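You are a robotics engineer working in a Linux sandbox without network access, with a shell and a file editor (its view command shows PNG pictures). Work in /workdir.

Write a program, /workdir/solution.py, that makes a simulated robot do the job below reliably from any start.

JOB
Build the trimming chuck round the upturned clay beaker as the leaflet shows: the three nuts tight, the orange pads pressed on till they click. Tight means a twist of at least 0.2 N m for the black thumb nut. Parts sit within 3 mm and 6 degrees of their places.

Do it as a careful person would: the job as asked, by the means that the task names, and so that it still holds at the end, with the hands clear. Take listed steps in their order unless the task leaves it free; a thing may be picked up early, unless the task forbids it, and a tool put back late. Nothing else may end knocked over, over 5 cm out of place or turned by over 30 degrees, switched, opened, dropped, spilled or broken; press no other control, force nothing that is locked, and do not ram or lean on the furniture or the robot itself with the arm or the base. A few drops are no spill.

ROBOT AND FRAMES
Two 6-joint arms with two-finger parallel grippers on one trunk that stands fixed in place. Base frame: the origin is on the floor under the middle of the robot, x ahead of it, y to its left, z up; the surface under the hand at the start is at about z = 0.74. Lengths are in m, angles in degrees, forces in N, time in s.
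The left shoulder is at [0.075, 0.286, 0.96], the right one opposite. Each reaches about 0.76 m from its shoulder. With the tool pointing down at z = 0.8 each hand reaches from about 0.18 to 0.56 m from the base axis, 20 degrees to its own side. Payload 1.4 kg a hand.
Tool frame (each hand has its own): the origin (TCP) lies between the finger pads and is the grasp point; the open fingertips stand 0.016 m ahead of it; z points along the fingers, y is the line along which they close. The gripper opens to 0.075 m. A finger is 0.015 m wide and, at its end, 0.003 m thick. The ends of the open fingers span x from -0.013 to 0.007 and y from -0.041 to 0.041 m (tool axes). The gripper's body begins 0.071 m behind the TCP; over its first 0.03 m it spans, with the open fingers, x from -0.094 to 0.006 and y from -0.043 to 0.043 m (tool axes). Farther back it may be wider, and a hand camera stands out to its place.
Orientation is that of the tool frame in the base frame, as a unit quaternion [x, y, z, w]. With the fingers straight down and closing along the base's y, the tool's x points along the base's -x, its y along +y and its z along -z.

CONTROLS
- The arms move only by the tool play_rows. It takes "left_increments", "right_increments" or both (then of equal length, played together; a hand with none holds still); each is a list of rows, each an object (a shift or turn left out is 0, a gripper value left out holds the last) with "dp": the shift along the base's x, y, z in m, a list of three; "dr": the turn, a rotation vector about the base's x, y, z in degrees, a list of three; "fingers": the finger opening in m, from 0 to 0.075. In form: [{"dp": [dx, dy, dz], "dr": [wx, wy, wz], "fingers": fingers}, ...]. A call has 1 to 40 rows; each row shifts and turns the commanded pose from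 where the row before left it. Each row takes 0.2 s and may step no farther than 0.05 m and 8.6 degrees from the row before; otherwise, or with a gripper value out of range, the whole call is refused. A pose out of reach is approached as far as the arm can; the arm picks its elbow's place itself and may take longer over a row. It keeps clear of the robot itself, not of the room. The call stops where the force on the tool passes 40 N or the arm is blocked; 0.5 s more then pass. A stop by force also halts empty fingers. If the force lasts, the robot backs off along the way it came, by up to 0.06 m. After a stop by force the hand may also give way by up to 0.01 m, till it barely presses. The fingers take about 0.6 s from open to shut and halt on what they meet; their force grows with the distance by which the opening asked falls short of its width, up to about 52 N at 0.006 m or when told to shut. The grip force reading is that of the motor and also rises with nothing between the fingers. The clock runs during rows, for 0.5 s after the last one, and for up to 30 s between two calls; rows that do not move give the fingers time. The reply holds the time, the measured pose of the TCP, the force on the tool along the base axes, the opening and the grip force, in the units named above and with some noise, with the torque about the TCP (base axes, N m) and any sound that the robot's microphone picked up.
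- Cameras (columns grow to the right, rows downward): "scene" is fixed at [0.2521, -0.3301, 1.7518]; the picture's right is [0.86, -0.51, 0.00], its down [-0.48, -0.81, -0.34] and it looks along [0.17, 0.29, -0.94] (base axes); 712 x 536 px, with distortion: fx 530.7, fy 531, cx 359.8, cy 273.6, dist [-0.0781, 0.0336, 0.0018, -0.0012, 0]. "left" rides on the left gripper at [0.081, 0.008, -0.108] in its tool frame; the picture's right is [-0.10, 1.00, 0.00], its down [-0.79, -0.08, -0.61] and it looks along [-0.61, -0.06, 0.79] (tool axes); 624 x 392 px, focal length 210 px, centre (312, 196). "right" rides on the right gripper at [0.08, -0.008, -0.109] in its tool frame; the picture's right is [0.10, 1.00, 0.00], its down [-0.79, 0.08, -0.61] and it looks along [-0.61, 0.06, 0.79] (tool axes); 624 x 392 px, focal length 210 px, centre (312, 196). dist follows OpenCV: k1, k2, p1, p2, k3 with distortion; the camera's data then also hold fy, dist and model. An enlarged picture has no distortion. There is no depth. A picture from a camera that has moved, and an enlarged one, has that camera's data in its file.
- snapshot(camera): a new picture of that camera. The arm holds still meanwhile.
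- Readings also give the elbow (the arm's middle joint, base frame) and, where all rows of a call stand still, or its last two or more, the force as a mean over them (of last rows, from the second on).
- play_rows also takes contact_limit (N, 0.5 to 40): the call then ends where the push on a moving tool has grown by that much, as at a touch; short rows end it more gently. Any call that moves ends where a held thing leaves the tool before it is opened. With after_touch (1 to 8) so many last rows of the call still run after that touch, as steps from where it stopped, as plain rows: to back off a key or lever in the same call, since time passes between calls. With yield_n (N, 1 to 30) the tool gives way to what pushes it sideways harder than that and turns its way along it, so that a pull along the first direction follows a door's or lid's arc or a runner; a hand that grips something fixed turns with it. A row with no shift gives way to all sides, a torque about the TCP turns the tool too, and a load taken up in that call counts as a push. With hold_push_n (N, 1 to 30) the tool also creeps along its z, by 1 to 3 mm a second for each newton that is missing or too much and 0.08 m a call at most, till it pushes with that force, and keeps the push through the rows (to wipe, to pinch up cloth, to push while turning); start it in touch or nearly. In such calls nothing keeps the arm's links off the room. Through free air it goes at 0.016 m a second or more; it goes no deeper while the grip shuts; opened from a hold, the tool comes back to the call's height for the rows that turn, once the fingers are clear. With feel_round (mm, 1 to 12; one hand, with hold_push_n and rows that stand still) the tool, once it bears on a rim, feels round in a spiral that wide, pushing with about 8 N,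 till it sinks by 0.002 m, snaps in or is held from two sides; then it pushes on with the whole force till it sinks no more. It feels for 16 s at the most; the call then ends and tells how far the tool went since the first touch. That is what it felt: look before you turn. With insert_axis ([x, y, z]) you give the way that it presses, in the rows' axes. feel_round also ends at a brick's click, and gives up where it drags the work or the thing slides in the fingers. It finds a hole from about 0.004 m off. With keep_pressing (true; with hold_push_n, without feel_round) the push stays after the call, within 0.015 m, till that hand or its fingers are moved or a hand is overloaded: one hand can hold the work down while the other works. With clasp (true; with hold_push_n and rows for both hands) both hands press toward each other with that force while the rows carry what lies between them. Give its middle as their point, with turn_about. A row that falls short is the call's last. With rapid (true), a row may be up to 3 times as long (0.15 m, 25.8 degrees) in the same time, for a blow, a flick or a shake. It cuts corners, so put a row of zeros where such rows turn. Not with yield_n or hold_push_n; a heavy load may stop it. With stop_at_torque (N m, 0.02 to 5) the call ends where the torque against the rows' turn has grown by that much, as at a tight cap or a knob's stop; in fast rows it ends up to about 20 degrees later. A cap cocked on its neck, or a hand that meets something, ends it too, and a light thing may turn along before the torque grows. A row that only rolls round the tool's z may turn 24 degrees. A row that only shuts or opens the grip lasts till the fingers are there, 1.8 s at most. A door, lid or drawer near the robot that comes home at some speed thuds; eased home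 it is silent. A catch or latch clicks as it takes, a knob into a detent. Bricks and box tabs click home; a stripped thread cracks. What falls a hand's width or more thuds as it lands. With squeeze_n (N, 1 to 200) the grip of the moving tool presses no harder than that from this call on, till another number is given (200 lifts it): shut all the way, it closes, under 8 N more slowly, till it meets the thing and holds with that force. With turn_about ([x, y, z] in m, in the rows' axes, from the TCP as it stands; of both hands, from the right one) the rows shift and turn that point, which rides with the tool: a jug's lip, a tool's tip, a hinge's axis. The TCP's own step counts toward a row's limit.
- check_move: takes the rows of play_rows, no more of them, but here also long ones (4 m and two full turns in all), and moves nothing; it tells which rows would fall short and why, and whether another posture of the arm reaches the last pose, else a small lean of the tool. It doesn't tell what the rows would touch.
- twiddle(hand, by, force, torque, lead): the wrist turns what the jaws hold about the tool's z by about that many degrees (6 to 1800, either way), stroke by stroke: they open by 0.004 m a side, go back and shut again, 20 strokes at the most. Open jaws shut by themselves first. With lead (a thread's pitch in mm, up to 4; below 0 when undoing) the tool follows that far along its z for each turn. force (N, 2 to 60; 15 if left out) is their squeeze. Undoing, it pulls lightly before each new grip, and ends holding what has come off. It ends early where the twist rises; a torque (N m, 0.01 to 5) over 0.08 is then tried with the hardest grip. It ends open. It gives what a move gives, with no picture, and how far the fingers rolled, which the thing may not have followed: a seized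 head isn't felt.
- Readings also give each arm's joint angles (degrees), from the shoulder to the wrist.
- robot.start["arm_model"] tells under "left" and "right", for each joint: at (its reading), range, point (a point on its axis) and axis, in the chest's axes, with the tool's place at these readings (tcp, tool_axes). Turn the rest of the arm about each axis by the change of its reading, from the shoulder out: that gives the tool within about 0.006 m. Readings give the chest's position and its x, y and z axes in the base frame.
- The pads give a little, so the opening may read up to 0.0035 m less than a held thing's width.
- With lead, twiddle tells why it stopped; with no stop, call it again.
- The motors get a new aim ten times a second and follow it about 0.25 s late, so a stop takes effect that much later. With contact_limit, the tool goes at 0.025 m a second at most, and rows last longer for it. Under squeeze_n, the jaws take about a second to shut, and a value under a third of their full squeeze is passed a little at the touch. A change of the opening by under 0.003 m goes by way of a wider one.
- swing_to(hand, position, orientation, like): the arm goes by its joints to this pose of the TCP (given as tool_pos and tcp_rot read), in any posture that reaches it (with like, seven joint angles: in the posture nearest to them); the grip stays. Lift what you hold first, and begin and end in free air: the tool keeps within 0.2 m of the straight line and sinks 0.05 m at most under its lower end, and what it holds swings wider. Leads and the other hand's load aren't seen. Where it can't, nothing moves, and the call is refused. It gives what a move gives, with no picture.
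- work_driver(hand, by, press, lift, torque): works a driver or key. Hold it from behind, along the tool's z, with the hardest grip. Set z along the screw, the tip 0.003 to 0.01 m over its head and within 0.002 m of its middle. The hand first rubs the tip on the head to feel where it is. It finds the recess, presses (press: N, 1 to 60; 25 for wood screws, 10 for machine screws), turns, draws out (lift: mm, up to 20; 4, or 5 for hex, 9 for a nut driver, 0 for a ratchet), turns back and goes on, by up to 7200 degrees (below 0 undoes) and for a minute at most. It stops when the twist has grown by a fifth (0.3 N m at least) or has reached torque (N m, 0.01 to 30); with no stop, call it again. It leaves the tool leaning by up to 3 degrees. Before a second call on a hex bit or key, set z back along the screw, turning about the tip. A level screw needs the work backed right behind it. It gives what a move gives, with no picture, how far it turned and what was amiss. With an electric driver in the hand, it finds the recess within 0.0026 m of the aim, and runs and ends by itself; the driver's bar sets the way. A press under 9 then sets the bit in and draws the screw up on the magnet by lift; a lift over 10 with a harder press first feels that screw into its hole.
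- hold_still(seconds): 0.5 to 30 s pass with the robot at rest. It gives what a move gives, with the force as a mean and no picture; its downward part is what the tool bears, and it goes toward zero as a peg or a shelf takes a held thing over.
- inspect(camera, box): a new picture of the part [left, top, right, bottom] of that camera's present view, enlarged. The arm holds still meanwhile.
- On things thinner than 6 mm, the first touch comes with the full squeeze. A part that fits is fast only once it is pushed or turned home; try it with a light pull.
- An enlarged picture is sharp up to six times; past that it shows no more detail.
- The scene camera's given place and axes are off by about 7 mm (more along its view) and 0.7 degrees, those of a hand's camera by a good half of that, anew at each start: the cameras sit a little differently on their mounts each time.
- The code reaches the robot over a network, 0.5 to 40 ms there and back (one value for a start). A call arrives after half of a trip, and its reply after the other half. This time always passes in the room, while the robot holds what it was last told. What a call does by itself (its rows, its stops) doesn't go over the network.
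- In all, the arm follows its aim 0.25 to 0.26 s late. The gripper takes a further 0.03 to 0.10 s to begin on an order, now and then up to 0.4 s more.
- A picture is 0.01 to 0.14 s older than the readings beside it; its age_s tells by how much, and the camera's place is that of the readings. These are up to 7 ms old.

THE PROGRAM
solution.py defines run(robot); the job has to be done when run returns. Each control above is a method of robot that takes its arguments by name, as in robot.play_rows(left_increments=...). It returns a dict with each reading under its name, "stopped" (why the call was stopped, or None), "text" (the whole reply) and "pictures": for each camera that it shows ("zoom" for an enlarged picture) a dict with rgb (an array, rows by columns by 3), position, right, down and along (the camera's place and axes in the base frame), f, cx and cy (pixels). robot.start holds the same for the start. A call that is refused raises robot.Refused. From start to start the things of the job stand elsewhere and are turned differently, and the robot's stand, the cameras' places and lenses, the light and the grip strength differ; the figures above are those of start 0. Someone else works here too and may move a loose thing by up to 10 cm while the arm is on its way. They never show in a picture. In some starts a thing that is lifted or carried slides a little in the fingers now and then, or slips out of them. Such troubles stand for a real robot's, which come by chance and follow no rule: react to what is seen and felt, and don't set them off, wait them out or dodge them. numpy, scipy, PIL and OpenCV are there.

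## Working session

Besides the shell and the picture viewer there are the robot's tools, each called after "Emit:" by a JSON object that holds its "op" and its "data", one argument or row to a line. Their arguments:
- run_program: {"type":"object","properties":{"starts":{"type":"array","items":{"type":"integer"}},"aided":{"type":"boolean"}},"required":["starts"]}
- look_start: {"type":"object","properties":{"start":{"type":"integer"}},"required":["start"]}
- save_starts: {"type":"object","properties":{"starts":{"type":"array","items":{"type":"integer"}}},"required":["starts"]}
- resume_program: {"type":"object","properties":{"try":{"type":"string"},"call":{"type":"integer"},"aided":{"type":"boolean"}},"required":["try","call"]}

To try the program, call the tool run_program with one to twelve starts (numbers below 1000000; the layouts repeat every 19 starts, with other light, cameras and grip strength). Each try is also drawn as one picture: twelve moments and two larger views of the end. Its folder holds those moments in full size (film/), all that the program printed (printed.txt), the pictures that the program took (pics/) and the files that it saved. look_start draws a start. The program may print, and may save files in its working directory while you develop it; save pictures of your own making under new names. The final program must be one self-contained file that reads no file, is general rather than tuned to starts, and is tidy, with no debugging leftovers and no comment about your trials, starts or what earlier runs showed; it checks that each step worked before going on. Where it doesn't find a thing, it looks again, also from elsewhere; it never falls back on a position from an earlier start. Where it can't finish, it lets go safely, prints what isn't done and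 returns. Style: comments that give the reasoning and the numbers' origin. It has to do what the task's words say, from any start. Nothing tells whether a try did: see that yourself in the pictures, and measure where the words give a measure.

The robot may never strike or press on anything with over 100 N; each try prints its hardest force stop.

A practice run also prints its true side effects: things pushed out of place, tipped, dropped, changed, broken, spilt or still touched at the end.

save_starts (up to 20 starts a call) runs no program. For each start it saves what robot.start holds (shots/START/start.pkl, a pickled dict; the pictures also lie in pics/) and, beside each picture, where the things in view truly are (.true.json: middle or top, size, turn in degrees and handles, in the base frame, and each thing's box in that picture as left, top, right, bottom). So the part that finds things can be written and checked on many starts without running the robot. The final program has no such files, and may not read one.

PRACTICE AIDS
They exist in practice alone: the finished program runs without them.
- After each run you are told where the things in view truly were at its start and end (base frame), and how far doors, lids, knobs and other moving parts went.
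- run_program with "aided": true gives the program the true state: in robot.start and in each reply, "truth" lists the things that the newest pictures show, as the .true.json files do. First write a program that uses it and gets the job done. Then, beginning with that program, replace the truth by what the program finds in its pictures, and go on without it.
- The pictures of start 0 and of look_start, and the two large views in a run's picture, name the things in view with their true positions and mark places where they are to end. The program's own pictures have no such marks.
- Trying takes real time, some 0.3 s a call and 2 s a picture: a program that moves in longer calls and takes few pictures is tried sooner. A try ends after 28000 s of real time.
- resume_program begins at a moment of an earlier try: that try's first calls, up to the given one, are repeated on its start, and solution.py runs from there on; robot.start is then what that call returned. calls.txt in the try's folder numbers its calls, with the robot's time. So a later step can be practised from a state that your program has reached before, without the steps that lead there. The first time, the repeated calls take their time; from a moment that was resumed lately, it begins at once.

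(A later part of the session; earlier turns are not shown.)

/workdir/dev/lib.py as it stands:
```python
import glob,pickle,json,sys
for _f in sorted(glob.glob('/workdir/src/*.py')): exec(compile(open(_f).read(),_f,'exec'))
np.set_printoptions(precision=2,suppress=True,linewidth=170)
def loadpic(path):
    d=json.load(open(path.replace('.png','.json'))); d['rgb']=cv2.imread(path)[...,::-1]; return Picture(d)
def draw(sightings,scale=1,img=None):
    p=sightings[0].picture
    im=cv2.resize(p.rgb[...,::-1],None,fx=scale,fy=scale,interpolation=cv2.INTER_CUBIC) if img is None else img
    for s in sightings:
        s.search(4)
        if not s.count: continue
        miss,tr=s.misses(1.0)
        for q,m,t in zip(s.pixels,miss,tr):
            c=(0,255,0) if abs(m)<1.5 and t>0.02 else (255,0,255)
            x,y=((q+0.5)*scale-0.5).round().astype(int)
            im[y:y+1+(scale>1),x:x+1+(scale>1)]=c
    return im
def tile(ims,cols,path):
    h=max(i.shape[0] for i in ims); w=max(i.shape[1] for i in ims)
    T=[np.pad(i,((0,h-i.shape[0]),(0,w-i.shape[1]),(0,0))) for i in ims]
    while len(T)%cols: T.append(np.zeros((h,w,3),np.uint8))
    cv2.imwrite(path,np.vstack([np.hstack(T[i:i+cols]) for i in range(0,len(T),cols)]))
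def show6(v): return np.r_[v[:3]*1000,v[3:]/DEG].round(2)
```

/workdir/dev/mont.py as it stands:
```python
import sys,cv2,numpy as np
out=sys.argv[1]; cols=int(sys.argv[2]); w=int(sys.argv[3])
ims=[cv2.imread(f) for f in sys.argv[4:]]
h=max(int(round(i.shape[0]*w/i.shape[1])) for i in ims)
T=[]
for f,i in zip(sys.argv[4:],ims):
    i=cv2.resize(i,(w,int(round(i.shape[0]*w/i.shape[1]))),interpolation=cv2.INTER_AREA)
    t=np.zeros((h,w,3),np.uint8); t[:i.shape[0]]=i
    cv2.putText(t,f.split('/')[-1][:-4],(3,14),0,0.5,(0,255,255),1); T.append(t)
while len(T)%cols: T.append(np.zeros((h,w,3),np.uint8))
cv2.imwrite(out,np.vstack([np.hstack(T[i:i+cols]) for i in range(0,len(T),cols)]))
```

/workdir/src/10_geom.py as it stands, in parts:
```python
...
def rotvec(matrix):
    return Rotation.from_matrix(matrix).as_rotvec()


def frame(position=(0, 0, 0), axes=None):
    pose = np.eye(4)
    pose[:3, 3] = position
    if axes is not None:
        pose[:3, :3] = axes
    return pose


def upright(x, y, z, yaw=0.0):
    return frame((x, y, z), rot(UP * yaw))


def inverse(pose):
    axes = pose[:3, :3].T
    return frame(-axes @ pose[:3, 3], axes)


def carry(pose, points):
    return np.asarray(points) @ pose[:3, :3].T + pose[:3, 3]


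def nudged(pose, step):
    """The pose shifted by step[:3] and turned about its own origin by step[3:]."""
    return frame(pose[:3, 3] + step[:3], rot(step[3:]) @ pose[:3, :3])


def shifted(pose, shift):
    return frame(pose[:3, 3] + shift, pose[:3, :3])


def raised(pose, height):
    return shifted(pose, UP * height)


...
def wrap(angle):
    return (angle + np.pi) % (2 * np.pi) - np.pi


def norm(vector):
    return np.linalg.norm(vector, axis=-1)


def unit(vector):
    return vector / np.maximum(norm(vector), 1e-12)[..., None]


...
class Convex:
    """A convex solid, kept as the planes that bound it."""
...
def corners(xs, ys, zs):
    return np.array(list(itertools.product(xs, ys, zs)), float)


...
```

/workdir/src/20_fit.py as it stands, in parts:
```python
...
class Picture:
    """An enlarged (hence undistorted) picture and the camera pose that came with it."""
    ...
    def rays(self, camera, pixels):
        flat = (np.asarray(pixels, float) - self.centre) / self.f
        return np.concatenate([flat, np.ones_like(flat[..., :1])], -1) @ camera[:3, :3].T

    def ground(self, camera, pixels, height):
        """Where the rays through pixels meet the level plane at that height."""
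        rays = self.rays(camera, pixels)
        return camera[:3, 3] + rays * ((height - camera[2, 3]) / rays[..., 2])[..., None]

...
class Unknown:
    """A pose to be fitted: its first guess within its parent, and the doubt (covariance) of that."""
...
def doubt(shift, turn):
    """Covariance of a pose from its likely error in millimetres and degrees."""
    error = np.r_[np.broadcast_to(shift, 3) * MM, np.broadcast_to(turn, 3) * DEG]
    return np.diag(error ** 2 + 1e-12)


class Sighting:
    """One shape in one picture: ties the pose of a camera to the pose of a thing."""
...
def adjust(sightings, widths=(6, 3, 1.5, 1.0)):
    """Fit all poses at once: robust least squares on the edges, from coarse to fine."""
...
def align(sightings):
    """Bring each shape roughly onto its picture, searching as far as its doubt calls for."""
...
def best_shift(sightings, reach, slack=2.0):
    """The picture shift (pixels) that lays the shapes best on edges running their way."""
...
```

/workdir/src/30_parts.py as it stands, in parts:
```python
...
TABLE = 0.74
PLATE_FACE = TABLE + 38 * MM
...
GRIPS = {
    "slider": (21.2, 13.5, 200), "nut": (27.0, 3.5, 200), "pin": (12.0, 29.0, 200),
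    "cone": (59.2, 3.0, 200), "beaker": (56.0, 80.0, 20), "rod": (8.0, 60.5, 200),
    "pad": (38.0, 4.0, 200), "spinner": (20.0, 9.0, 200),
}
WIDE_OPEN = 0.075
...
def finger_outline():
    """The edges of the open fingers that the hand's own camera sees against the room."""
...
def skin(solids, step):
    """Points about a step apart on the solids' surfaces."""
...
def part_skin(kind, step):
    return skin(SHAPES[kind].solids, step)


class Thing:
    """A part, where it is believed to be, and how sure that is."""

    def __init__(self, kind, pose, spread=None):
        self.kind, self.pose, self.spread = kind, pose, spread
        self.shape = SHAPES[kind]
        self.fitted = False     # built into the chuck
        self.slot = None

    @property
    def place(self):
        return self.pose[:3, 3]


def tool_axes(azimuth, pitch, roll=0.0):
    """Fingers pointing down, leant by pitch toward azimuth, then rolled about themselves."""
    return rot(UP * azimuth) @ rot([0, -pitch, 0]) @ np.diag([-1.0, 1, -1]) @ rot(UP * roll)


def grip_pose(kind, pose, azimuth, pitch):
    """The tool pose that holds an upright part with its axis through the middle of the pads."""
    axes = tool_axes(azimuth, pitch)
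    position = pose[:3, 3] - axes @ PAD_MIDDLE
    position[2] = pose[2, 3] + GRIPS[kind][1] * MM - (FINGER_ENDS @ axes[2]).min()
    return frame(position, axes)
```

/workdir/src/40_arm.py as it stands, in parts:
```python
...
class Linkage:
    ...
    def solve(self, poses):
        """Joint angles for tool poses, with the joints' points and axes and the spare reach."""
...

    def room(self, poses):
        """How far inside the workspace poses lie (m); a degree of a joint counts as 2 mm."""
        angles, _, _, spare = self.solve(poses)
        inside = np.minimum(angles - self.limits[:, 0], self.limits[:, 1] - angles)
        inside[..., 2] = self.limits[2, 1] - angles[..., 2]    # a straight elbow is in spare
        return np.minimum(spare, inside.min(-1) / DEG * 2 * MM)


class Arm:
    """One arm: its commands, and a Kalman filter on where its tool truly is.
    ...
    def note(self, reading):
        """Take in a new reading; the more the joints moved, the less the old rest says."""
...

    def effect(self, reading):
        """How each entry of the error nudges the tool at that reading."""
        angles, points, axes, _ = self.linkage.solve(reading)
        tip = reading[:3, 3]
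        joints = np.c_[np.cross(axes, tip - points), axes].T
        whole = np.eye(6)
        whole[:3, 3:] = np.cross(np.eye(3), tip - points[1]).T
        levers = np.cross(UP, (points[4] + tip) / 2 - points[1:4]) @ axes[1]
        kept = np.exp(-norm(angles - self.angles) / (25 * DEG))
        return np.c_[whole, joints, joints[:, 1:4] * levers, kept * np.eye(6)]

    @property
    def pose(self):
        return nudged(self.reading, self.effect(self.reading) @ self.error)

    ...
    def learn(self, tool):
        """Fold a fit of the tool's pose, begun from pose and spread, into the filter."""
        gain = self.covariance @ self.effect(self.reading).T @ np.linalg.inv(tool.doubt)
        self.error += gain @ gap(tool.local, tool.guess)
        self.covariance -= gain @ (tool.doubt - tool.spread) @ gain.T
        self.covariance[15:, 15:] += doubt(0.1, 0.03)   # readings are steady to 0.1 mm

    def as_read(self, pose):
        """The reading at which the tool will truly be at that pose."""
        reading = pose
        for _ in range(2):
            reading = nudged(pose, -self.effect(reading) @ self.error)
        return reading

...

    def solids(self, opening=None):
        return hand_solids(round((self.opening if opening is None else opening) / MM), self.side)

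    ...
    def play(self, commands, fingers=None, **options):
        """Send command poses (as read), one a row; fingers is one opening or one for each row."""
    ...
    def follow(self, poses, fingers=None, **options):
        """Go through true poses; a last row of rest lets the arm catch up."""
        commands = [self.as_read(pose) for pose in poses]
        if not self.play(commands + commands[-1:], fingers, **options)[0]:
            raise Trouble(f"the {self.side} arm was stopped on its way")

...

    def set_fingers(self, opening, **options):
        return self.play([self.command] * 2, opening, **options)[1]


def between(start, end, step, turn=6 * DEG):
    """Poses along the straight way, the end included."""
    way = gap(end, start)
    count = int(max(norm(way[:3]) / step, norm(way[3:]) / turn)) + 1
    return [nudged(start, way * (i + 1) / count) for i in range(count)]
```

```bash
cd /workdir; cat > src/50_room.py <<'E'


# ---------------------------------------------------------------- keeping clear of things

class Relief:
    """Heights of all that stands on the table, swollen sideways by a series of margins."""

    CELL = 2 * MM
    CORNER = np.array([-0.3, -0.9])     # the map covers what the two arms can reach
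    CELLS = (650, 950)
    LAYERS = 14

    def __init__(self, ground, things):
        height = ground.copy()
        for thing in things:
            points = carry(thing.pose, part_skin(thing.kind, 1.5 * MM))
            np.maximum.at(height.ravel(), self.cells(points), points[:, 2])
        layers = [height]
        for i in range(1, self.LAYERS):     # crosses and squares in turn add up to an octagon
            shape = cv2.MORPH_CROSS if i % 2 else cv2.MORPH_RECT
            layers.append(cv2.dilate(layers[-1], cv2.getStructuringElement(shape, (3, 3))))
        self.layers = np.stack(layers).reshape(self.LAYERS, -1)

    @classmethod
    def cells(cls, points):
        index = ((points[..., :2] - cls.CORNER) / cls.CELL + 0.5).astype(int)
        return np.ravel_multi_index(np.moveaxis(index, -1, 0), cls.CELLS, mode="clip")

    @classmethod
    def places(cls):
        return np.moveaxis(np.indices(cls.CELLS), 0, -1) * cls.CELL + cls.CORNER

    @classmethod
    def bare(cls):
        """The table, and the beam that carries the arms with the berth the controller gives it."""
        x, y = np.moveaxis(cls.places(), -1, 0)
        return np.where((x < 0.16) & (np.abs(y) < 0.455), 0.915, TABLE).astype(np.float32)

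    def clearance(self, points):
        """Sideways room (m) of each set of points; below zero where they touch something."""
        cells, heights = self.cells(points), points[..., 2]
        sets, close = np.nonzero(self.layers[-1, cells] > heights)
        free = (self.layers[:, cells[sets, close]] <= heights[sets, close]).sum(0)
        layers = np.full(len(points), self.LAYERS)
        np.minimum.at(layers, sets, free)
        return (layers - 1) * self.CELL


def outline(arm, poses, opening=None, load=None):
    """Points on the hand, wrist, forearm and a held load, for each tool pose.

    They are lowered by what a tilt of two degrees can do, so that the margin under the
    gripper's body is wider than that under the fingertips.
    """
    poses = np.asarray(poses)
    local = arm.skin(opening)
    if load is not None:
        local = np.r_[local, load]
    points = local @ poses[:, :3, :3].transpose(0, 2, 1) + poses[:, None, :3, 3]
    points[..., 2] -= 0.5 * MM + 0.035 * norm(local)
    _, joints, axes, _ = arm.linkage.solve(poses)
    across = axes[:, 1, None] * 0.04    # half the width of the links
    spine = spread_along(joints[:, 2:5], 9) - 0.05 * UP
    return np.concatenate([points, spine, spine + across, spine - across], 1)


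def spread_along(corners, count):
    """Points along each line that joins the corners, count to a piece."""
    shares = np.linspace(0, 1, count)[:, None]
    points = corners[:, :-1, None] * (1 - shares) + corners[:, 1:, None] * shares
    return points.reshape(len(corners), -1, 3)


def beads(arm, poses):
    """Centres of balls, some 5 cm in radius, that together hold the arm at each pose."""
    poses = np.asarray(poses)
    hand = np.array([(-10, 0, -15), (-50, 0, -70), (0, 0, -70), (-44, 0, -120), (70, 0, -120)]) * MM
    return np.concatenate([spread_along(arm.linkage.solve(poses)[1][:, 1:5], 6),
                           hand @ poses[:, :3, :3].transpose(0, 2, 1) + poses[:, None, :3, 3]], 1)


def berth(arm, poses, other):
    """Room (m) between the arm at each pose and the other arm where it stands."""
    between_them = beads(arm, poses)[:, :, None] - beads(other, [other.pose])[0]
    return norm(between_them).min((1, 2)) - 0.10


def pulled_in(arm, poses, spare=8 * MM):
    """The poses drawn toward the arm's base as far as needed to leave it some spare reach."""
    poses = np.array(poses)
    for _ in range(4):
        short = np.maximum(spare - arm.linkage.solve(arm.roughly_as_read(poses))[3], 0)
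        poses[:, :2, 3] -= unit(poses[:, :2, 3] - arm.linkage.base[:2]) * short[:, None]
    return poses


def sweep(arm, start, end, step):
    """Poses from start to end, swinging round the arm's base as the joints would."""
    def polar(pose):
        bearing, radius = arm.bearing(pose[:3, 3])
        azimuth = np.arctan2(-pose[0, 1], pose[1, 1])
        lean = rot(-UP * azimuth) @ pose[:3, :3]
        return np.array([bearing, radius, pose[2, 3], bearing + wrap(azimuth - bearing)]), lean

    (first, lean), (last, final_lean) = polar(start), polar(end)
    change, turn = last - first, rotvec(final_lean @ lean.T)
    length = norm(change[:3] * [max(first[1], last[1]), 1, 1])
    count = int(max(length / step, np.hypot(change[3], norm(turn)) / (7.5 * DEG))) + 1
    poses = []
    for share in np.arange(1, count + 1) / count:
        bearing, radius, height, azimuth = first + share * change
        position = arm.linkage.base + [radius * np.cos(bearing), radius * np.sin(bearing), height]
        poses.append(frame(position, rot(UP * azimuth) @ rot(turn * share) @ lean))
    return poses


def route(arm, start, goal, relief, opening=None):
    """The lowest way up, across and down that keeps well clear of things, or None."""
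    load = None if arm.held is None else carry(arm.grip, part_skin(arm.held.kind, 5 * MM))
    pace = 0.04 if load is None else 0.03
    ends = relief.clearance(outline(arm, [start, goal], opening, load))
    for height in np.arange(min(start[2, 3], goal[2, 3]), 1.1, 15 * MM):
        tops = pulled_in(arm, [raised(end, max(height - end[2, 3], 0)) for end in (start, goal)])
        across = pulled_in(arm, sweep(arm, *tops, pace / 3))
        # The arm trails its command and cuts corners, hence 15 mm under it and beside it.
        points = outline(arm, [tops[0], *across], opening, load) - 15 * MM * UP
        if relief.clearance(points).min() < 15 * MM or arm.room(across).min() < 2 * MM:
            continue
        up, down = between(start, tops[0], 15 * MM), between(tops[1], goal, 15 * MM)
        if all(relief.clearance(outline(arm, leg, opening, load)).min() >= min(end, 6 * MM)
               for leg, end in zip((up, down), ends)):
            return [*up, *pulled_in(arm, sweep(arm, *tops, pace)), *down]
    return None


PITCHES = np.arange(-30, 55, 3) * DEG   # past 54 degrees the hand's camera meets the table
TURNS = np.arange(-130, 131, 5) * DEG   # azimuths, counted from the arm's own bearing


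@functools.lru_cache(None)
def grip_table(kind):
    """Tool poses on a part at the origin, for each pitch and azimuth."""
    return np.array([[grip_pose(kind, np.eye(4), turn, pitch) for turn in TURNS] for pitch in PITCHES])


def grip_costs(arm, kind, place, relief=None, slack=0.0):
    """Tool poses on a part standing at place, and how awkward each is (inf: impossible)."""
    poses = upright(*place, arm.bearing(place)[0]) @ grip_table(kind)
    room = np.minimum(arm.room(poses), arm.room(poses + raised(np.zeros((4, 4)), 25 * MM)))
    # A lean, a turned wrist, a stretched arm and a narrow gap each cost precision.
    costs = (np.abs(PITCHES[:, None] - 12 * DEG) / (30 * DEG) + (TURNS / (70 * DEG)) ** 2
             + 3 * np.exp(-room / (10 * MM)))
    costs[room < 3 * MM + slack] = np.inf
    if relief is not None:
        possible = np.isfinite(costs)
        clear = relief.clearance(outline(arm, poses[possible], open_for(kind)))
        costs[possible] += np.where(clear < 3 * MM + slack, np.inf, 5 * np.exp(-clear / (5 * MM)))
    return poses, costs
E
python - <<'E'
p='/workdir/src/40_arm.py'; s=open(p).read()
a=s.index('    def room(self, poses):\n        """The linkage\'s room at true'); b=s.index('    def solids(self')
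s=s[:a]+'''    def roughly_as_read(self, poses):
        """The same for many poses at once, good enough to judge their reach."""
        poses = np.array(poses)
        step = self.effect(poses) @ self.error
        turn = Rotation.from_rotvec(-step[..., 3:].reshape(-1, 3)).as_matrix()
        poses[..., :3, 3] -= step[..., :3]
        poses[..., :3, :3] = turn.reshape(*poses.shape[:-2], 3, 3) @ poses[..., :3, :3]
        return poses

    def room(self, poses):
        return self.linkage.room(self.roughly_as_read(poses))

'''+s[b:]
a=s.index('    def effect(self, reading):'); b=s.index('    @property\n    def pose(self)')
s=s[:a]+'''    def effect(self, reading):
        """How each entry of the error nudges the tool at that reading (or those readings)."""
        angles, points, axes, _ = self.linkage.solve(reading)
        tip = reading[..., None, :3, 3]
        joints = np.concatenate([np.cross(axes, tip - points), axes], -1)
        whole = np.eye(6) + np.zeros_like(joints)
        whole[..., 3:, :3] = np.cross(np.eye(3), tip - points[..., 1:2, :])
        weight = (points[..., 4:5, :] + tip) / 2
        levers = (np.cross(UP, weight - points[..., 1:4, :]) * axes[..., 1:2, :]).sum(-1)
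        kept = np.exp(-norm(angles - self.angles) / (25 * DEG))[..., None, None]
        rows = [whole, joints, joints[..., 1:4, :] * levers[..., None], kept * np.eye(6)]
        return np.concatenate(rows, -2).swapaxes(-1, -2)

'''+s[b:]
s=s.replace('''    def set_fingers(self''','''    def settle(self, pose, within=0.3 * MM, tries=4):
        """Go to a true pose near by, making up for what friction keeps the arm short of it."""
        wanted = self.as_read(pose)
        for _ in range(tries):
            miss = gap(wanted, self.reading)
            if norm(miss[:3]) < within and norm(miss[3:]) * 0.05 < within:
                break
            self.play([nudged(self.command, miss)] * 2)

    def set_fingers(self''')
open(p,'w').write(s)
p='/workdir/src/30_parts.py'; s=open(p).read()
s=s.replace('''def grip_pose(kind''','''def open_for(kind):
    """The opening with which to come down round a part: 7 mm to spare on each side."""
    return min(GRIPS[kind][0] * MM + 14 * MM, WIDE_OPEN)


def grip_pose(kind''')
open(p,'w').write(s)
E
cat > src/60_eyes.py <<'E'


# ---------------------------------------------------------------- looking

STANDING = doubt((4, 4, 0.2), (0.1, 0.1, 4))        # a loose part as the scene camera places it
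FRESH_GRIP = doubt(2, 3)
RESTLESS = doubt(0.2, 0.3)      # what a held part may do between two looks


class Eyes:
    """The three cameras, and joint fits of the hands and the parts to their pictures."""

    def __init__(self, robot, arms, things):
        self.robot, self.arms, self.things = robot, arms, things
        self.lenses = {name: robot.start["pictures"][name] for name in ("scene", "left", "right")}
        # The stated error of the scene camera, which is larger along its view.
        self.scene = Picture(self.lenses["scene"]).given
        self.scene_spread = doubt((8, 8, 14), 0.8)

    def camera(self, arm):
        return self.scene if arm is None else arm.pose @ arm.mount

    def enlarge(self, name, box):
        data = self.robot.inspect(camera=name, box=[int(round(v)) for v in box])["pictures"]["zoom"]
        return Picture(data)

    def shoot(self, arm, centre, radius):
        """A picture, by a hand's camera or else the scene's, of a ball that big round centre."""
        name = arm.side if arm else "scene"
        lens = self.lenses[name]
        size = np.array(lens["rgb"].shape[1::-1])
        local = carry(inverse(self.camera(arm)), centre)
        local[2] = max(local[2], 0.02)
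        flat = local[:2] / local[2]
        k1, k2 = lens.get("dist", (0, 0))[:2]
        middle = flat * (1 + k1 * (flat @ flat) + k2 * (flat @ flat) ** 2) * lens["f"]
        # Enlarging past six times shows no more.
        half = size / 2 * np.clip(2 * radius / local[2] * lens["f"] / size[1], 1 / 6, 1)
        middle = np.clip(middle + [lens["cx"], lens["cy"]], half, size - half)
        picture = self.enlarge(name, [*(middle - half), *(middle + half)])
        picture.arm = arm
        if arm:
            arm.note(picture.given @ inverse(arm.given_mount))
        return picture

    def calibrate(self, arm):
        """Find where the camera truly sits on its hand, from the outline of the open fingers."""
        arm.set_fingers(WIDE_OPEN)
        picture = self.enlarge(arm.side, [225, 140, 399, 250])
        arm.mount = arm.given_mount = inverse(arm.reading) @ picture.given
        camera = Unknown(arm.given_mount, doubt(4, 0.2))
        sighting = Sighting(picture, camera, finger_outline(), Unknown(np.eye(4)))
        align([sighting])
        adjust([sighting], (8, 5, 3, 1.5, 1))
        if sighting.share > 0.5:
            arm.mount = camera.local
        return sighting.share > 0.5

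    def blockers(self, picture, camera, poses, tools):
        """What may hide things in a picture, each as (owner, solids, pose, margin)."""
        found = [(thing, thing.shape.solids, unknown, 0.3 * MM) for thing, unknown in poses.items()]
        for arm in self.arms:
            if arm is picture.arm:
                found.append((arm, arm.solids()[:9], tools[arm], 1 * MM))
            else:
                found.append((arm, arm.solids(), tools[arm], 2.5 * MM))
                joints = arm.linkage.solve(arm.pose)[1]
                links = [Convex(np.concatenate([corners(*[(-0.045, 0.045)] * 3) + end for end in ends]))
                         for ends in zip(joints[1:4], joints[2:5])]
                found.append((arm, links, Unknown(np.eye(4)), 0.0))
        return found

    def sightings(self, picture, camera, poses, tools, shown):
        """A sighting of each of the shown things that lies within the picture."""
        eye = camera.pose[:3, 3]

        def cone(solids, unknown):
            points = carry(unknown.pose, [solid.middle for solid in solids])
            middle = points.mean(0)
            reach = (norm(points - middle) + [solid.reach for solid in solids]).max() + 0.02
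            return unit(middle - eye), np.arcsin(min(reach / norm(middle - eye), 1))

        def overlap(a, b):
            return np.arccos(np.clip(a[0] @ b[0], -1, 1)) < a[1] + b[1]

        middle, corner = unit(picture.rays(camera.pose, [picture.size / 2, (0, 0)]))
        view = middle, 1.3 * np.arccos(middle @ corner)
        blockers = [(b, cone(b[1], b[2])) for b in self.blockers(picture, camera, poses, tools)]
        found = {}
        for thing in shown:
            own = cone(thing.shape.solids, poses[thing])
            if overlap(own, view):
                near = [b for b, other in blockers
                        if b[0] is not thing and (b[0] in self.arms or overlap(own, other))]
                found[thing] = Sighting(picture, camera, thing.shape, poses[thing],
                                        lambda near=near: [(s, u.pose, g) for _, s, u, g in near])
        return found

    def study(self, pictures, wanted, also=()):
        """Fit the hands and the things to pictures just taken.

        Returns the share of each wanted thing's visible edges that was found (None if too
        few are visible). Only what was found is learnt from.
        """
        tools = {arm: Unknown(arm.pose, arm.spread) for arm in self.arms}
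        scene = Unknown(self.scene, self.scene_spread)
        poses = {thing: Unknown(thing.pose, thing.spread) for thing in self.things}
        for arm in self.arms:
            if arm.held:
                poses[arm.held] = Unknown(arm.grip, arm.grip_spread + RESTLESS, tools[arm])
        shown = [*wanted, *(t for t in self.things if t not in wanted and (t.fitted or t in also))]
        cameras = {arm: Unknown(arm.mount, None, tools[arm]) for arm in self.arms} | {None: scene}
        seen = [self.sightings(p, cameras[p.arm], poses, tools, shown) for p in pictures]
        every = [sighting for group in seen for sighting in group.values()]
        if not every:
            return dict.fromkeys(wanted)
        align([s for group in seen for thing, s in group.items() if thing in wanted] or every)
        adjust(every)
        shares = {}
        for thing in shown:
            own = [group[thing] for group in seen if thing in group]
            count = sum(s.count for s in own)
            shares[thing] = sum(s.matched for s in own) / count if count >= 12 else None
        self.last = seen, shares
        if any(shares[thing] is not None and shares[thing] < FOUND for thing in wanted):
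            return {thing: shares[thing] for thing in wanted}
        for arm in self.arms:
            if tools[arm].spread is not tools[arm].doubt:
                arm.learn(tools[arm])
        self.scene, self.scene_spread = scene.local, scene.spread + doubt(0.1, 0.01)
        for thing in shown:
            unknown = poses[thing]
            if unknown.doubt is not None and (shares[thing] or 0) >= FOUND:
                thing.pose = unknown.pose
                holder = next((arm for arm in self.arms if arm.held is thing), None)
                if holder:
                    holder.grip, holder.grip_spread = unknown.local, unknown.spread
                else:
                    # Half of the old doubt is kept, as one look shares its errors with the next.
                    thing.spread = (unknown.spread + thing.spread) / 2
        return {thing: shares[thing] for thing in wanted}


FOUND = 0.4
E
cat > dev/h.py <<'E'
"""dev harness: builds state from truth, logs overlays"""
import sys,os,time; sys.path.insert(0,'/workdir/dev')
from lib import *
KIND={'chuck plate':'plate','centre pin':'pin','centring cone':'cone','leather-hard beaker':'beaker','trimming spinner':'spinner','chuck slider':'slider','chuck rod':'rod','black thumb nut':'nut','chuck pad':'pad'}
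def from_truth(t):
    k=KIND[t['name']]; x,y,_=t['centre']; yaw=t['yaw']*DEG
    if k=='plate':
        th=Thing(k,upright(x,y,PLATE_FACE,yaw+90*DEG)); th.fitted=True; return th
    p=upright(x,y,t['foot_top_z'][0],yaw)
    if k=='slider': p=p@frame((-0.0228,0,0))
    return Thing(k,p,STANDING)
class Count:
    def __init__(s,r,n=0): s._r=r; s.n=n; s.start=r.start; s.Refused=r.Refused; s.last=None; s.truth=None
    def __getattr__(s,k):
        f=getattr(s._r,k)
        def g(**a):
            s.n+=1; r=f(**a); s.last=r
            if 'truth' in r: s.truth=r['truth']
            return r
        return g
def overlay(eyes,name):
    ims=[draw(list(g.values())) for g in eyes.last[0] if g]
    if ims: tile(ims,2,name+'.jpg')
def extra(text): return [l for l in text.split('\n') if l and not l.startswith(('left_','right_','chest','time_s','truth')) and 'joints allow' not in l]
E
cat > solution.py <<'E'
import sys; sys.path.insert(0,'/workdir/dev')
from h import *
def run(robot):
    robot=Count(robot)
    arms=[Arm(robot,'left'),Arm(robot,'right')]; L,R=arms
    things=[from_truth(t) for t in json.load(open('/workdir/shots/0/pics/000_scene.true.json'))['things'] if t['name'] in KIND]
    plate=things[0]
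    eyes=Eyes(robot,arms,things)
    rel=Relief(Relief.bare(),things)
    def go(arm,pose):
        t=time.time(); w=route(arm,arm.pose,pose,rel); print('route',len(w),round(time.time()-t,2)); arm.follow(w)
    def look(name,views,wanted):
        P=[eyes.shoot(*v) for v in views]; old=[a.pose for a in arms]; t=time.time(); sh=eyes.study(P,wanted)
        print(name,{k.kind:v and round(v,2) for k,v in sh.items()},round(time.time()-t,2),*[f'\n   {a.side} d{show6(gap(a.pose,o))} err{show6(gap(a.pose,a.reading))} sd{show6(np.diag(a.spread)**.5)}' for a,o in zip(arms,old) if any(v[0] is a for v in views)]); overlay(eyes,name)
    go(L,frame((0.35,0.2,0.97),tool_axes(-55*DEG,25*DEG))); print(eyes.calibrate(L),show6(gap(L.mount,L.given_mount)))
    go(R,frame((0.36,-0.25,0.97),tool_axes(40*DEG,15*DEG))); print(eyes.calibrate(R),show6(gap(R.mount,R.given_mount)))
    look('a0',[(L,plate.place,0.13),(R,plate.place,0.13),(None,plate.place,0.13)],[plate])
    i=0
    for p,az,pi in (((0.46,-0.19,0.85),20,10),((0.46,-0.06,0.85),60,25),((0.60,-0.12,0.85),20,40),((0.46,-0.19,0.83),-30,15),((0.60,-0.12,0.83),40,45),((0.46,-0.19,0.83),20,10)):
        go(R,frame(p,tool_axes(az*DEG,pi*DEG))); i+=1
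        look(f'a{i}',[(R,np.r_[p[:2],0.79],0.09)],[plate])
        look(f'b{i}',[(R,np.r_[p[:2],0.79],0.03),(L,np.r_[p[:2],0.79],0.05)],[plate])
        if i in (3,6):
          rng=np.random.default_rng(0)
          for k in range(8):
            tgt=nudged(R.reading,np.r_[rng.normal(size=3)*MM*(1+k%2*2),rng.normal(size=3)*0.5*DEG]); out=[]
            for j in range(4):
                miss=gap(tgt,R.reading); out.append(show6(miss))
                R.play([nudged(R.command,miss)]*2)
            print(k,*out,show6(gap(tgt,R.reading)),'| cmd',show6(gap(R.command,R.reading)))
E
```

```text
(no output)
```

Emit:
{"op": "run_program", "data": {
  "starts": [0]
}}

```text
start 0: the program ran to its end; ended at 84 s after 97 calls; force stops 0; side effects: none; picture: runs/009_start0/film.png
truly, at the start (base frame, m): chuck plate middle [0.513, -0.115, 0.77], turned -90.0 degrees; centre pin middle [0.598, -0.263, 0.763], turned 0.0 degrees; centring cone middle [0.519, -0.387, 0.752], turned 78.0 degrees; leather-hard beaker middle [0.29, -0.29, 0.792], turned 79.0 degrees; trimming spinner middle [0.656, -0.302, 0.749], turned 128.0 degrees; chuck slider middle [0.682, -0.15, 0.751], turned -37.0 degrees; chuck rod middle [0.421, -0.349, 0.781], turned -86.0 degrees; chuck slider middle [0.544, 0.112, 0.751], turned -133.0 degrees; chuck rod middle [0.424, -0.393, 0.781], turned -86.0 degrees; chuck slider middle [0.379, 0.211, 0.751], turned 5.0 degrees; chuck rod middle [0.427, -0.437, 0.781], turned -86.0 degrees; black thumb nut middle [0.467, 0.051, 0.747], turned 68.0 degrees; chuck pad middle [0.562, 0.186, 0.749], turned -111.0 degrees; black thumb nut middle [0.645, 0.127, 0.747], turned -64.0 degrees; chuck pad middle [0.276, -0.056, 0.749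], turned -100.0 degrees; black thumb nut middle [0.367, -0.05, 0.747], turned 24.0 degrees
truly, at the end (base frame, m): chuck plate middle [0.513, -0.115, 0.77], turned -90.0 degrees; centre pin middle [0.598, -0.263, 0.763], turned 0.0 degrees; centring cone middle [0.519, -0.387, 0.752], turned 78.0 degrees; leather-hard beaker middle [0.29, -0.29, 0.792], turned 79.0 degrees; trimming spinner middle [0.656, -0.302, 0.749], turned 128.0 degrees; chuck slider middle [0.682, -0.15, 0.751], turned -37.0 degrees; chuck rod middle [0.421, -0.349, 0.781], turned -86.0 degrees; chuck slider middle [0.544, 0.112, 0.751], turned -133.0 degrees; chuck rod middle [0.424, -0.393, 0.781], turned -86.0 degrees; chuck slider middle [0.379, 0.211, 0.751], turned 5.0 degrees; chuck rod middle [0.427, -0.437, 0.781], turned -86.0 degrees; black thumb nut middle [0.467, 0.051, 0.747], turned 68.0 degrees; chuck pad middle [0.562, 0.186, 0.749], turned -111.0 degrees; black thumb nut middle [0.645, 0.127, 0.747], turned -64.0 degrees; chuck pad middle [0.276, -0.056, 0.749], turned -100.0 degrees; black thumb nut middle [0.367, -0.05, 0.747], turned 24.0 degrees
.07  0.19  1.04  0.68] sd[0.2  0.22 0.29 0.04 0.04 0.04] 
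   right d[ 0.22  0.46 -0.09 -0.07  0.03  0.06] err[ 1.58  2.77 -2.33  0.12  0.61  0.96] sd[0.14 0.12 0.12 0.05 0.06 0.08]
route 8 0.01
a6 {'plate': 0.91} 0.1 
   right d[-0.18  1.04 -0.5  -0.1   0.17  0.14] err[ 0.89  2.8  -1.84  0.48  1.06  0.53] sd[0.15 0.15 0.25 0.1  0.07 0.06]
b6 {'plate': 0.88} 0.15 
   left d[ 0.05  0.12 -0.02  0.02 -0.02 -0.03] err[-1.68  1.84  3.05  0.21  1.02  0.65] sd[0.21 0.22 0.29 0.04 0.05 0.04] 
   right d[ 0.06 -0.06 -0.32  0.12 -0.03  0.06] err[ 0.94  2.74 -2.16  0.6   1.04  0.59] sd[0.12 0.11 0.16 0.06 0.07 0.05]
0 [ 0.13 -0.13  0.64  0.05 -0.27  0.18] [ 1.54  0.22  1.12  0.17 -0.09  0.09] [ 0.44  0.22 -0.08 -0.13  0.21  0.18] [-0.66  0.32 -0.78 -0.21  0.2  -0.18] [ 0.04  0.02 -0.18  0.17  0.04 -0.15] | cmd [-0.23 -0.25 -0.56 -0.04  0.24 -0.17]
1 [ 3.91  2.84 -2.11 -0.63 -0.31  0.02] [-0.49 -0.06  0.89 -0.18 -0.12 -0.16] [ 0.11  0.44  0.29  0.15 -0.3   0.34] [ 1.61  0.04  0.69  0.27 -0.04 -0.12] [-0.69  0.04 -0.71 -0.27  0.33 -0.05] | cmd [ 0.32  0.22  0.6  -0.07  0.11 -0.16]
2 [-2.33 -0.22 -1.25 -0.37 -0.27 -0.16] [ 0.37  0.28 -0.25  0.05 -0.19  0.22] [ 0.57 -0.22 -0.15  0.07 -0.3   0.22] [-0.33 -0.12 -0.25 -0.11  0.25 -0.14] [-0.43  0.28 -0.05 -0.12  0.25 -0.03] | cmd [ 0.52  0.44 -0.08 -0.19  0.11  0.12]
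3 [ 1.23  3.13 -0.39  0.68 -0.33  0.18] [-0.17  0.43  0.21  0.32 -0.05 -0.2 ] [ 0.03 -0.17 -0.09 -0.04 -0.23  0.22] [ 1.23  0.03  0.01 -0.16 -0.02 -0.13] [-0.37 -0.57 -0.89 -0.33  0.31 -0.16] | cmd [ 1.26  0.15 -0.83 -0.4   0.11 -0.15]
4 [ 0.9   0.09 -0.74 -0.46 -0.23  0.11] [-0.1   0.19 -0.64  0.22 -0.11  0.07] [-0.1   0.09 -0.44  0.22 -0.11  0.07] [ 0.   -0.41  1.96 -0.05  0.08  0.16] [-2.   -0.31 -0.14 -0.03  0.09 -0.08] | cmd [-0.93 -0.27 -0.1  -0.03  0.06  0.07]
5 [-3.03 -0.63 -0.48  0.27  0.11  0.18] [ 1.77  0.17  0.92  0.34 -0.13 -0.03] [-1.33  0.17 -0.98  0.03  0.17  0.17] [ 1.07 -0.23  0.62  0.08 -0.06  0.06] [ 0.47 -0.23  0.52 -0.14  0.03 -0.21] | cmd [ 1.06 -0.38  0.99  0.28  0.07  0.07]
6 [-0.65 -0.13  0.78  0.75 -0.63  0.76] [-0.05  0.67 -0.22 -0.18 -0.33  0.19] [-0.45 -0.23 -0.52 -0.14  0.28 -0.17] [-0.45 -0.33 -0.62 -0.14  0.28 -0.17] [-0.05 -0.33  0.08  0.2  -0.38  0.  ] | cmd [ 0.04 -0.6  -0.28  0.02 -0.08 -0.08]
7 [ 4.04  2.34  0.79 -0.16  0.73  0.98] [ 0.44  0.74 -0.51  0.03  0.19  0.28] [-0.66  0.24 -0.01  0.03  0.19  0.28] [ 0.14  0.34 -0.11 -0.13 -0.07  0.03] [ 1.04  0.34  0.69  0.07 -0.25 -0.32] | cmd [ 0.99  1.07 -0.2   0.02 -0.02  0.19]
```

```bash
cd /workdir; grep -v '^[0-9] ' runs/009_start0/printed.txt | cut -c1-200; python dev/mont.py tmp/b.png 1 1248 runs/009_start0/{a0,b3}.jpg
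```

```text
route 11 0.03
True [-4.58 -0.67 -5.41  0.09  0.18 -0.03]
route 8 0.02
True [-3.09  2.75 -2.69  0.03 -0.05 -0.09]
a0 {'plate': 0.92} 0.33 
   left d[-2.36  1.51  3.5   0.29  1.05  0.82] err[-2.36  1.51  3.5   0.29  1.05  0.82] sd[0.48 0.51 0.71 0.07 0.08 0.08] 
   right d[-0.1   4.64 -0.81  0.7   0.78  0.47] err[-0.1   4.64 -0.81  0.7   0.78  0.47] sd[0.32 0.34 0.51 0.1  0.08 0.06]
route 7 0.02
a1 {'plate': 0.92} 0.1 
   right d[ 2.32 -3.39 -0.25 -0.29  0.28 -0.19] err[ 1.52  1.13 -1.22  0.33  1.12  0.23] sd[0.16 0.16 0.25 0.09 0.08 0.06]
b1 {'plate': 0.89} 0.14 
   left d[ 0.52  0.56  0.1  -0.03  0.01 -0.11] err[-1.84  2.07  3.6   0.26  1.06  0.71] sd[0.32 0.31 0.52 0.06 0.06 0.05] 
   right d[ 0.17 -0.24 -0.65  0.24 -0.07  0.1 ] err[ 1.7   0.9  -1.88  0.57  1.05  0.33] sd[0.13 0.12 0.16 0.06 0.07 0.05]
route 8 0.01
a2 {'plate': 0.91} 0.08 
   right d[-3.21  0.5   0.32  0.11  0.3   0.52] err[-0.2   1.13 -2.14  0.25  1.2   1.03] sd[0.16 0.34 0.29 0.15 0.11 0.11]
b2 {'plate': 0.88} 0.19 
   left d[ 0.22 -0.28 -0.32 -0.01  0.01  0.01] err[-1.62  1.78  3.28  0.25  1.07  0.71] sd[0.22 0.25 0.35 0.05 0.05 0.04] 
   right d[-0.07  0.27 -0.25  0.01 -0.09 -0.07] err[-0.27  1.4  -2.39  0.25  1.1   0.95] sd[0.13 0.16 0.16 0.08 0.07 0.06]
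route 8 0.01
a3 {'plate': 0.93} 0.09 
   right d[ 2.39 -1.15  1.4   0.29 -0.52  0.01] err[ 2.46  0.21 -2.56  0.34  0.55  1.02] sd[0.48 0.19 0.27 0.12 0.17 0.19]
b3 {'plate': 0.86} 0.25 
   left d[-0.11 -0.11 -0.16 -0.02 -0.01  0.02] err[-1.74  1.67  3.12  0.23  1.06  0.73] sd[0.2  0.23 0.32 0.04 0.04 0.04] 
   right d[ 0.04  0.11  0.05 -0.04  0.03  0.  ] err[ 2.5   0.32 -2.51  0.29  0.57  1.02] sd[0.16 0.12 0.13 0.06 0.07 0.07]
route 11 0.02
a4 {'plate': 0.93} 0.1 
   right d[ 1.7  -1.39  0.29 -0.13 -0.38 -0.15] err[ 1.98  0.26 -1.38  0.57  0.69  0.29] sd[0.21 0.25 0.41 0.12 0.16 0.1 ]
b4 {'plate': 0.79} 0.16 
   left d[ 0.04  0.14  0.07 -0.02 -0.02 -0.07] err[-1.7   1.81  3.18  0.21  1.04  0.66] sd[0.21 0.23 0.31 0.04 0.05 0.04] 
   right d[-0.13  0.2   0.16 -0.07  0.05 -0.02] err[ 1.85  0.45 -1.22  0.5   0.74  0.27] sd[0.13 0.16 0.26 0.09 0.12 0.06]
route 13 0.01
a5 {'plate': 0.91} 0.09 
   right d[-0.61  1.53 -0.23 -0.06  0.06 -0.03] err[ 1.35  2.31 -2.25  0.19  0.58  0.9 ] sd[0.19 0.17 0.14 0.08 0.11 0.15]
b5 {'plate': 0.84} 0.17 
   left d[-0.04 -0.09 -0.1  -0.02  0.    0.02] err[-1.73  1.72  3.07  0.19  1.04  0.68] sd[0.2  0.22 0.29 0.04 0.04 0.04] 
   right d[ 0.22  0.46 -0.09 -0.07  0.03  0.06] err[ 1.58  2.77 -2.33  0.12  0.61  0.96] sd[0.14 0.12 0.12 0.05 0.06 0.08]
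route 8 0.01
a6 {'plate': 0.91} 0.1 
   right d[-0.18  1.04 -0.5  -0.1   0.17  0.14] err[ 0.89  2.8  -1.84  0.48  1.06  0.53] sd[0.15 0.15 0.25 0.1  0.07 0.06]
b6 {'plate': 0.88} 0.15 
   left d[ 0.05  0.12 -0.02  0.02 -0.02 -0.03] err[-1.68  1.84  3.05  0.21  1.02  0.65] sd[0.21 0.22 0.29 0.04 0.05 0.04] 
   right d[ 0.06 -0.06 -0.32  0.12 -0.03  0.06] err[ 0.94  2.74 -2.16  0.6   1.04  0.59] sd[0.12 0.11 0.16 0.06 0.07 0.05]
```

View /workdir/tmp/b.png

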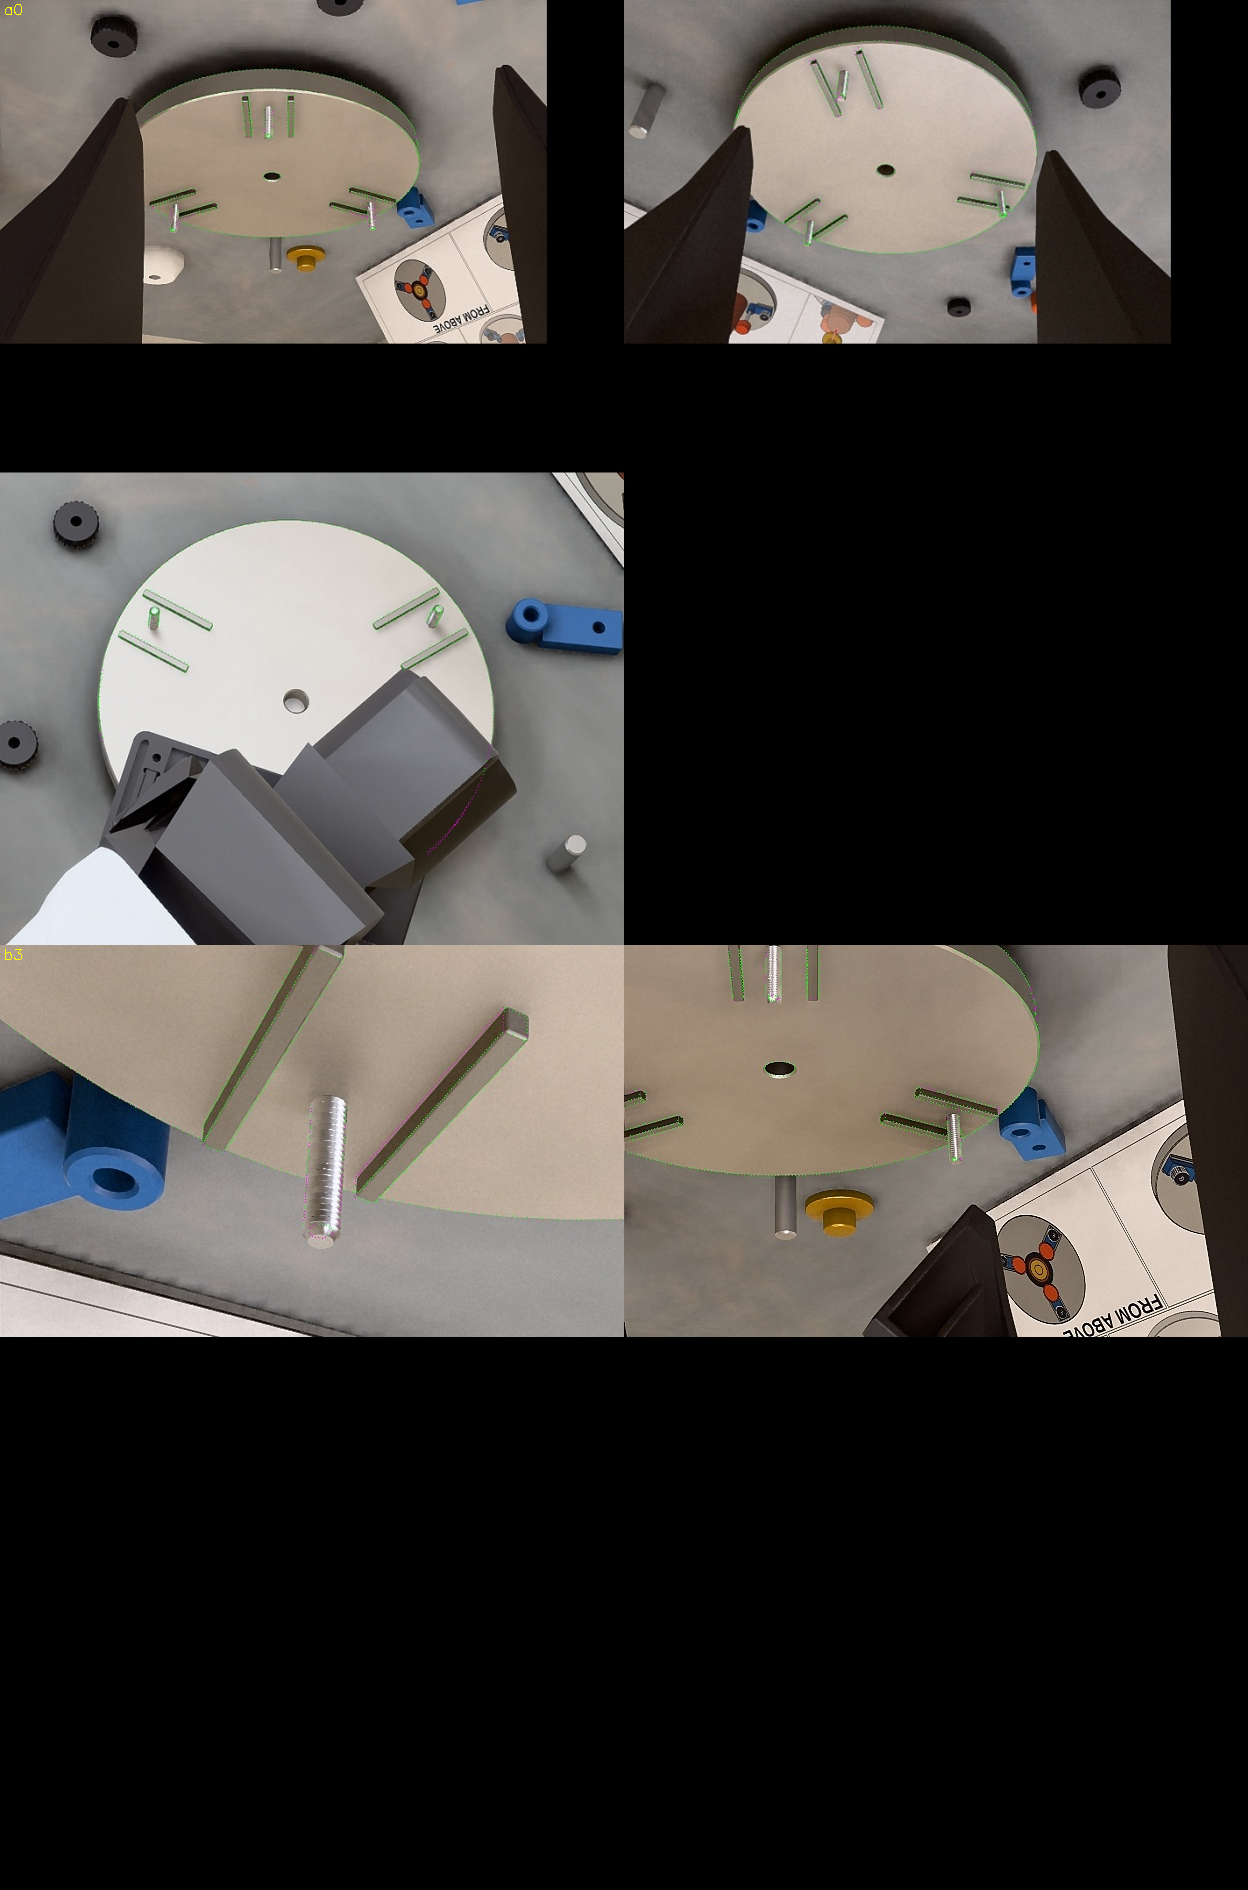

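```bash
cd /workdir/dev; grep inspect ../runs/009_start0/calls.txt | head -3; cat > t3.py <<'E'
from lib import *
ims=[]
for n,h in (('004','left'),('008','right')):
    p=loadpic(sorted(glob.glob('../runs/009_start0/pics/*zoom.png'))[0 if h=='left' else 1])
    st=pickle.load(open('../shots/0/start.pkl','rb'))
    m=inverse(frame(st[h+'_tool_pos'],Rotation.from_quat(st[h+'_tcp_rot']).as_matrix()))@Picture(st['pictures'][h]).given
    for d in (-8,-4,0,4,8):
        c=Unknown(m,doubt(4,0.2)); c.local=shifted(m,m[:3,2]*d*MM)
        s=Sighting(p,c,finger_outline(),Unknown(np.eye(4)))
        sf,sc=best_shift([s],70,3); c.local=shifted(c.local,-c.local[:3,:2]@sf*0.135/p.f)
        adjust([s],(8,5,3,1.5,1)); print(h,d,sf,round(sc,2),show6(gap(c.local,m)),round(s.share,2),show6(np.diag(c.spread)**.5))
        if d in(-8,8): ims.append(draw([s]))
tile(ims,2,'../tmp/b.png')
E
python t3.py
```

```text
3 4.3 s inspect
6 7.6 s inspect
7 7.7 s inspect
left -8 [ -3 -41] 0.61 [-4.75 -1.27 -5.6   0.2   0.16 -0.05] 1.0 [0.26 0.45 0.21 0.11 0.14 0.14]
left -4 [  6 -46] 0.94 [-4.75 -1.27 -5.6   0.2   0.16 -0.05] 1.0 [0.26 0.45 0.21 0.11 0.14 0.14]
left 0 [  6 -36] 1.24 [-4.75 -1.27 -5.6   0.2   0.16 -0.05] 1.0 [0.26 0.45 0.21 0.11 0.14 0.14]
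left 4 [  0 -31] 0.71 [-4.75 -1.27 -5.6   0.2   0.16 -0.05] 1.0 [0.26 0.45 0.21 0.11 0.14 0.14]
left 8 [ -6 -28] 0.66 [-4.75 -1.27 -5.6   0.2   0.16 -0.05] 1.0 [0.26 0.45 0.21 0.11 0.14 0.14]
right -8 [ -3 -30] 0.76 [-0.9   1.53 -6.55  0.08 -0.18 -0.16] 0.65 [0.32 0.5  0.36 0.15 0.16 0.16]
right -4 [ -8 -26] 0.83 [-0.9   1.53 -6.54  0.08 -0.18 -0.16] 0.65 [0.32 0.5  0.36 0.15 0.16 0.16]
right 0 [-24 -36] 0.77 [-5.46  3.89  2.21 -0.37 -0.05  0.18] 1.0 [0.25 0.44 0.22 0.12 0.14 0.14]
right 4 [-21 -24] 1.22 [-5.46  3.89  2.21 -0.37 -0.05  0.18] 1.0 [0.25 0.44 0.22 0.12 0.14 0.14]
right 8 [-21 -13] 1.16 [-5.46  3.89  2.21 -0.37 -0.05  0.18] 1.0 [0.25 0.44 0.22 0.12 0.14 0.14]
```

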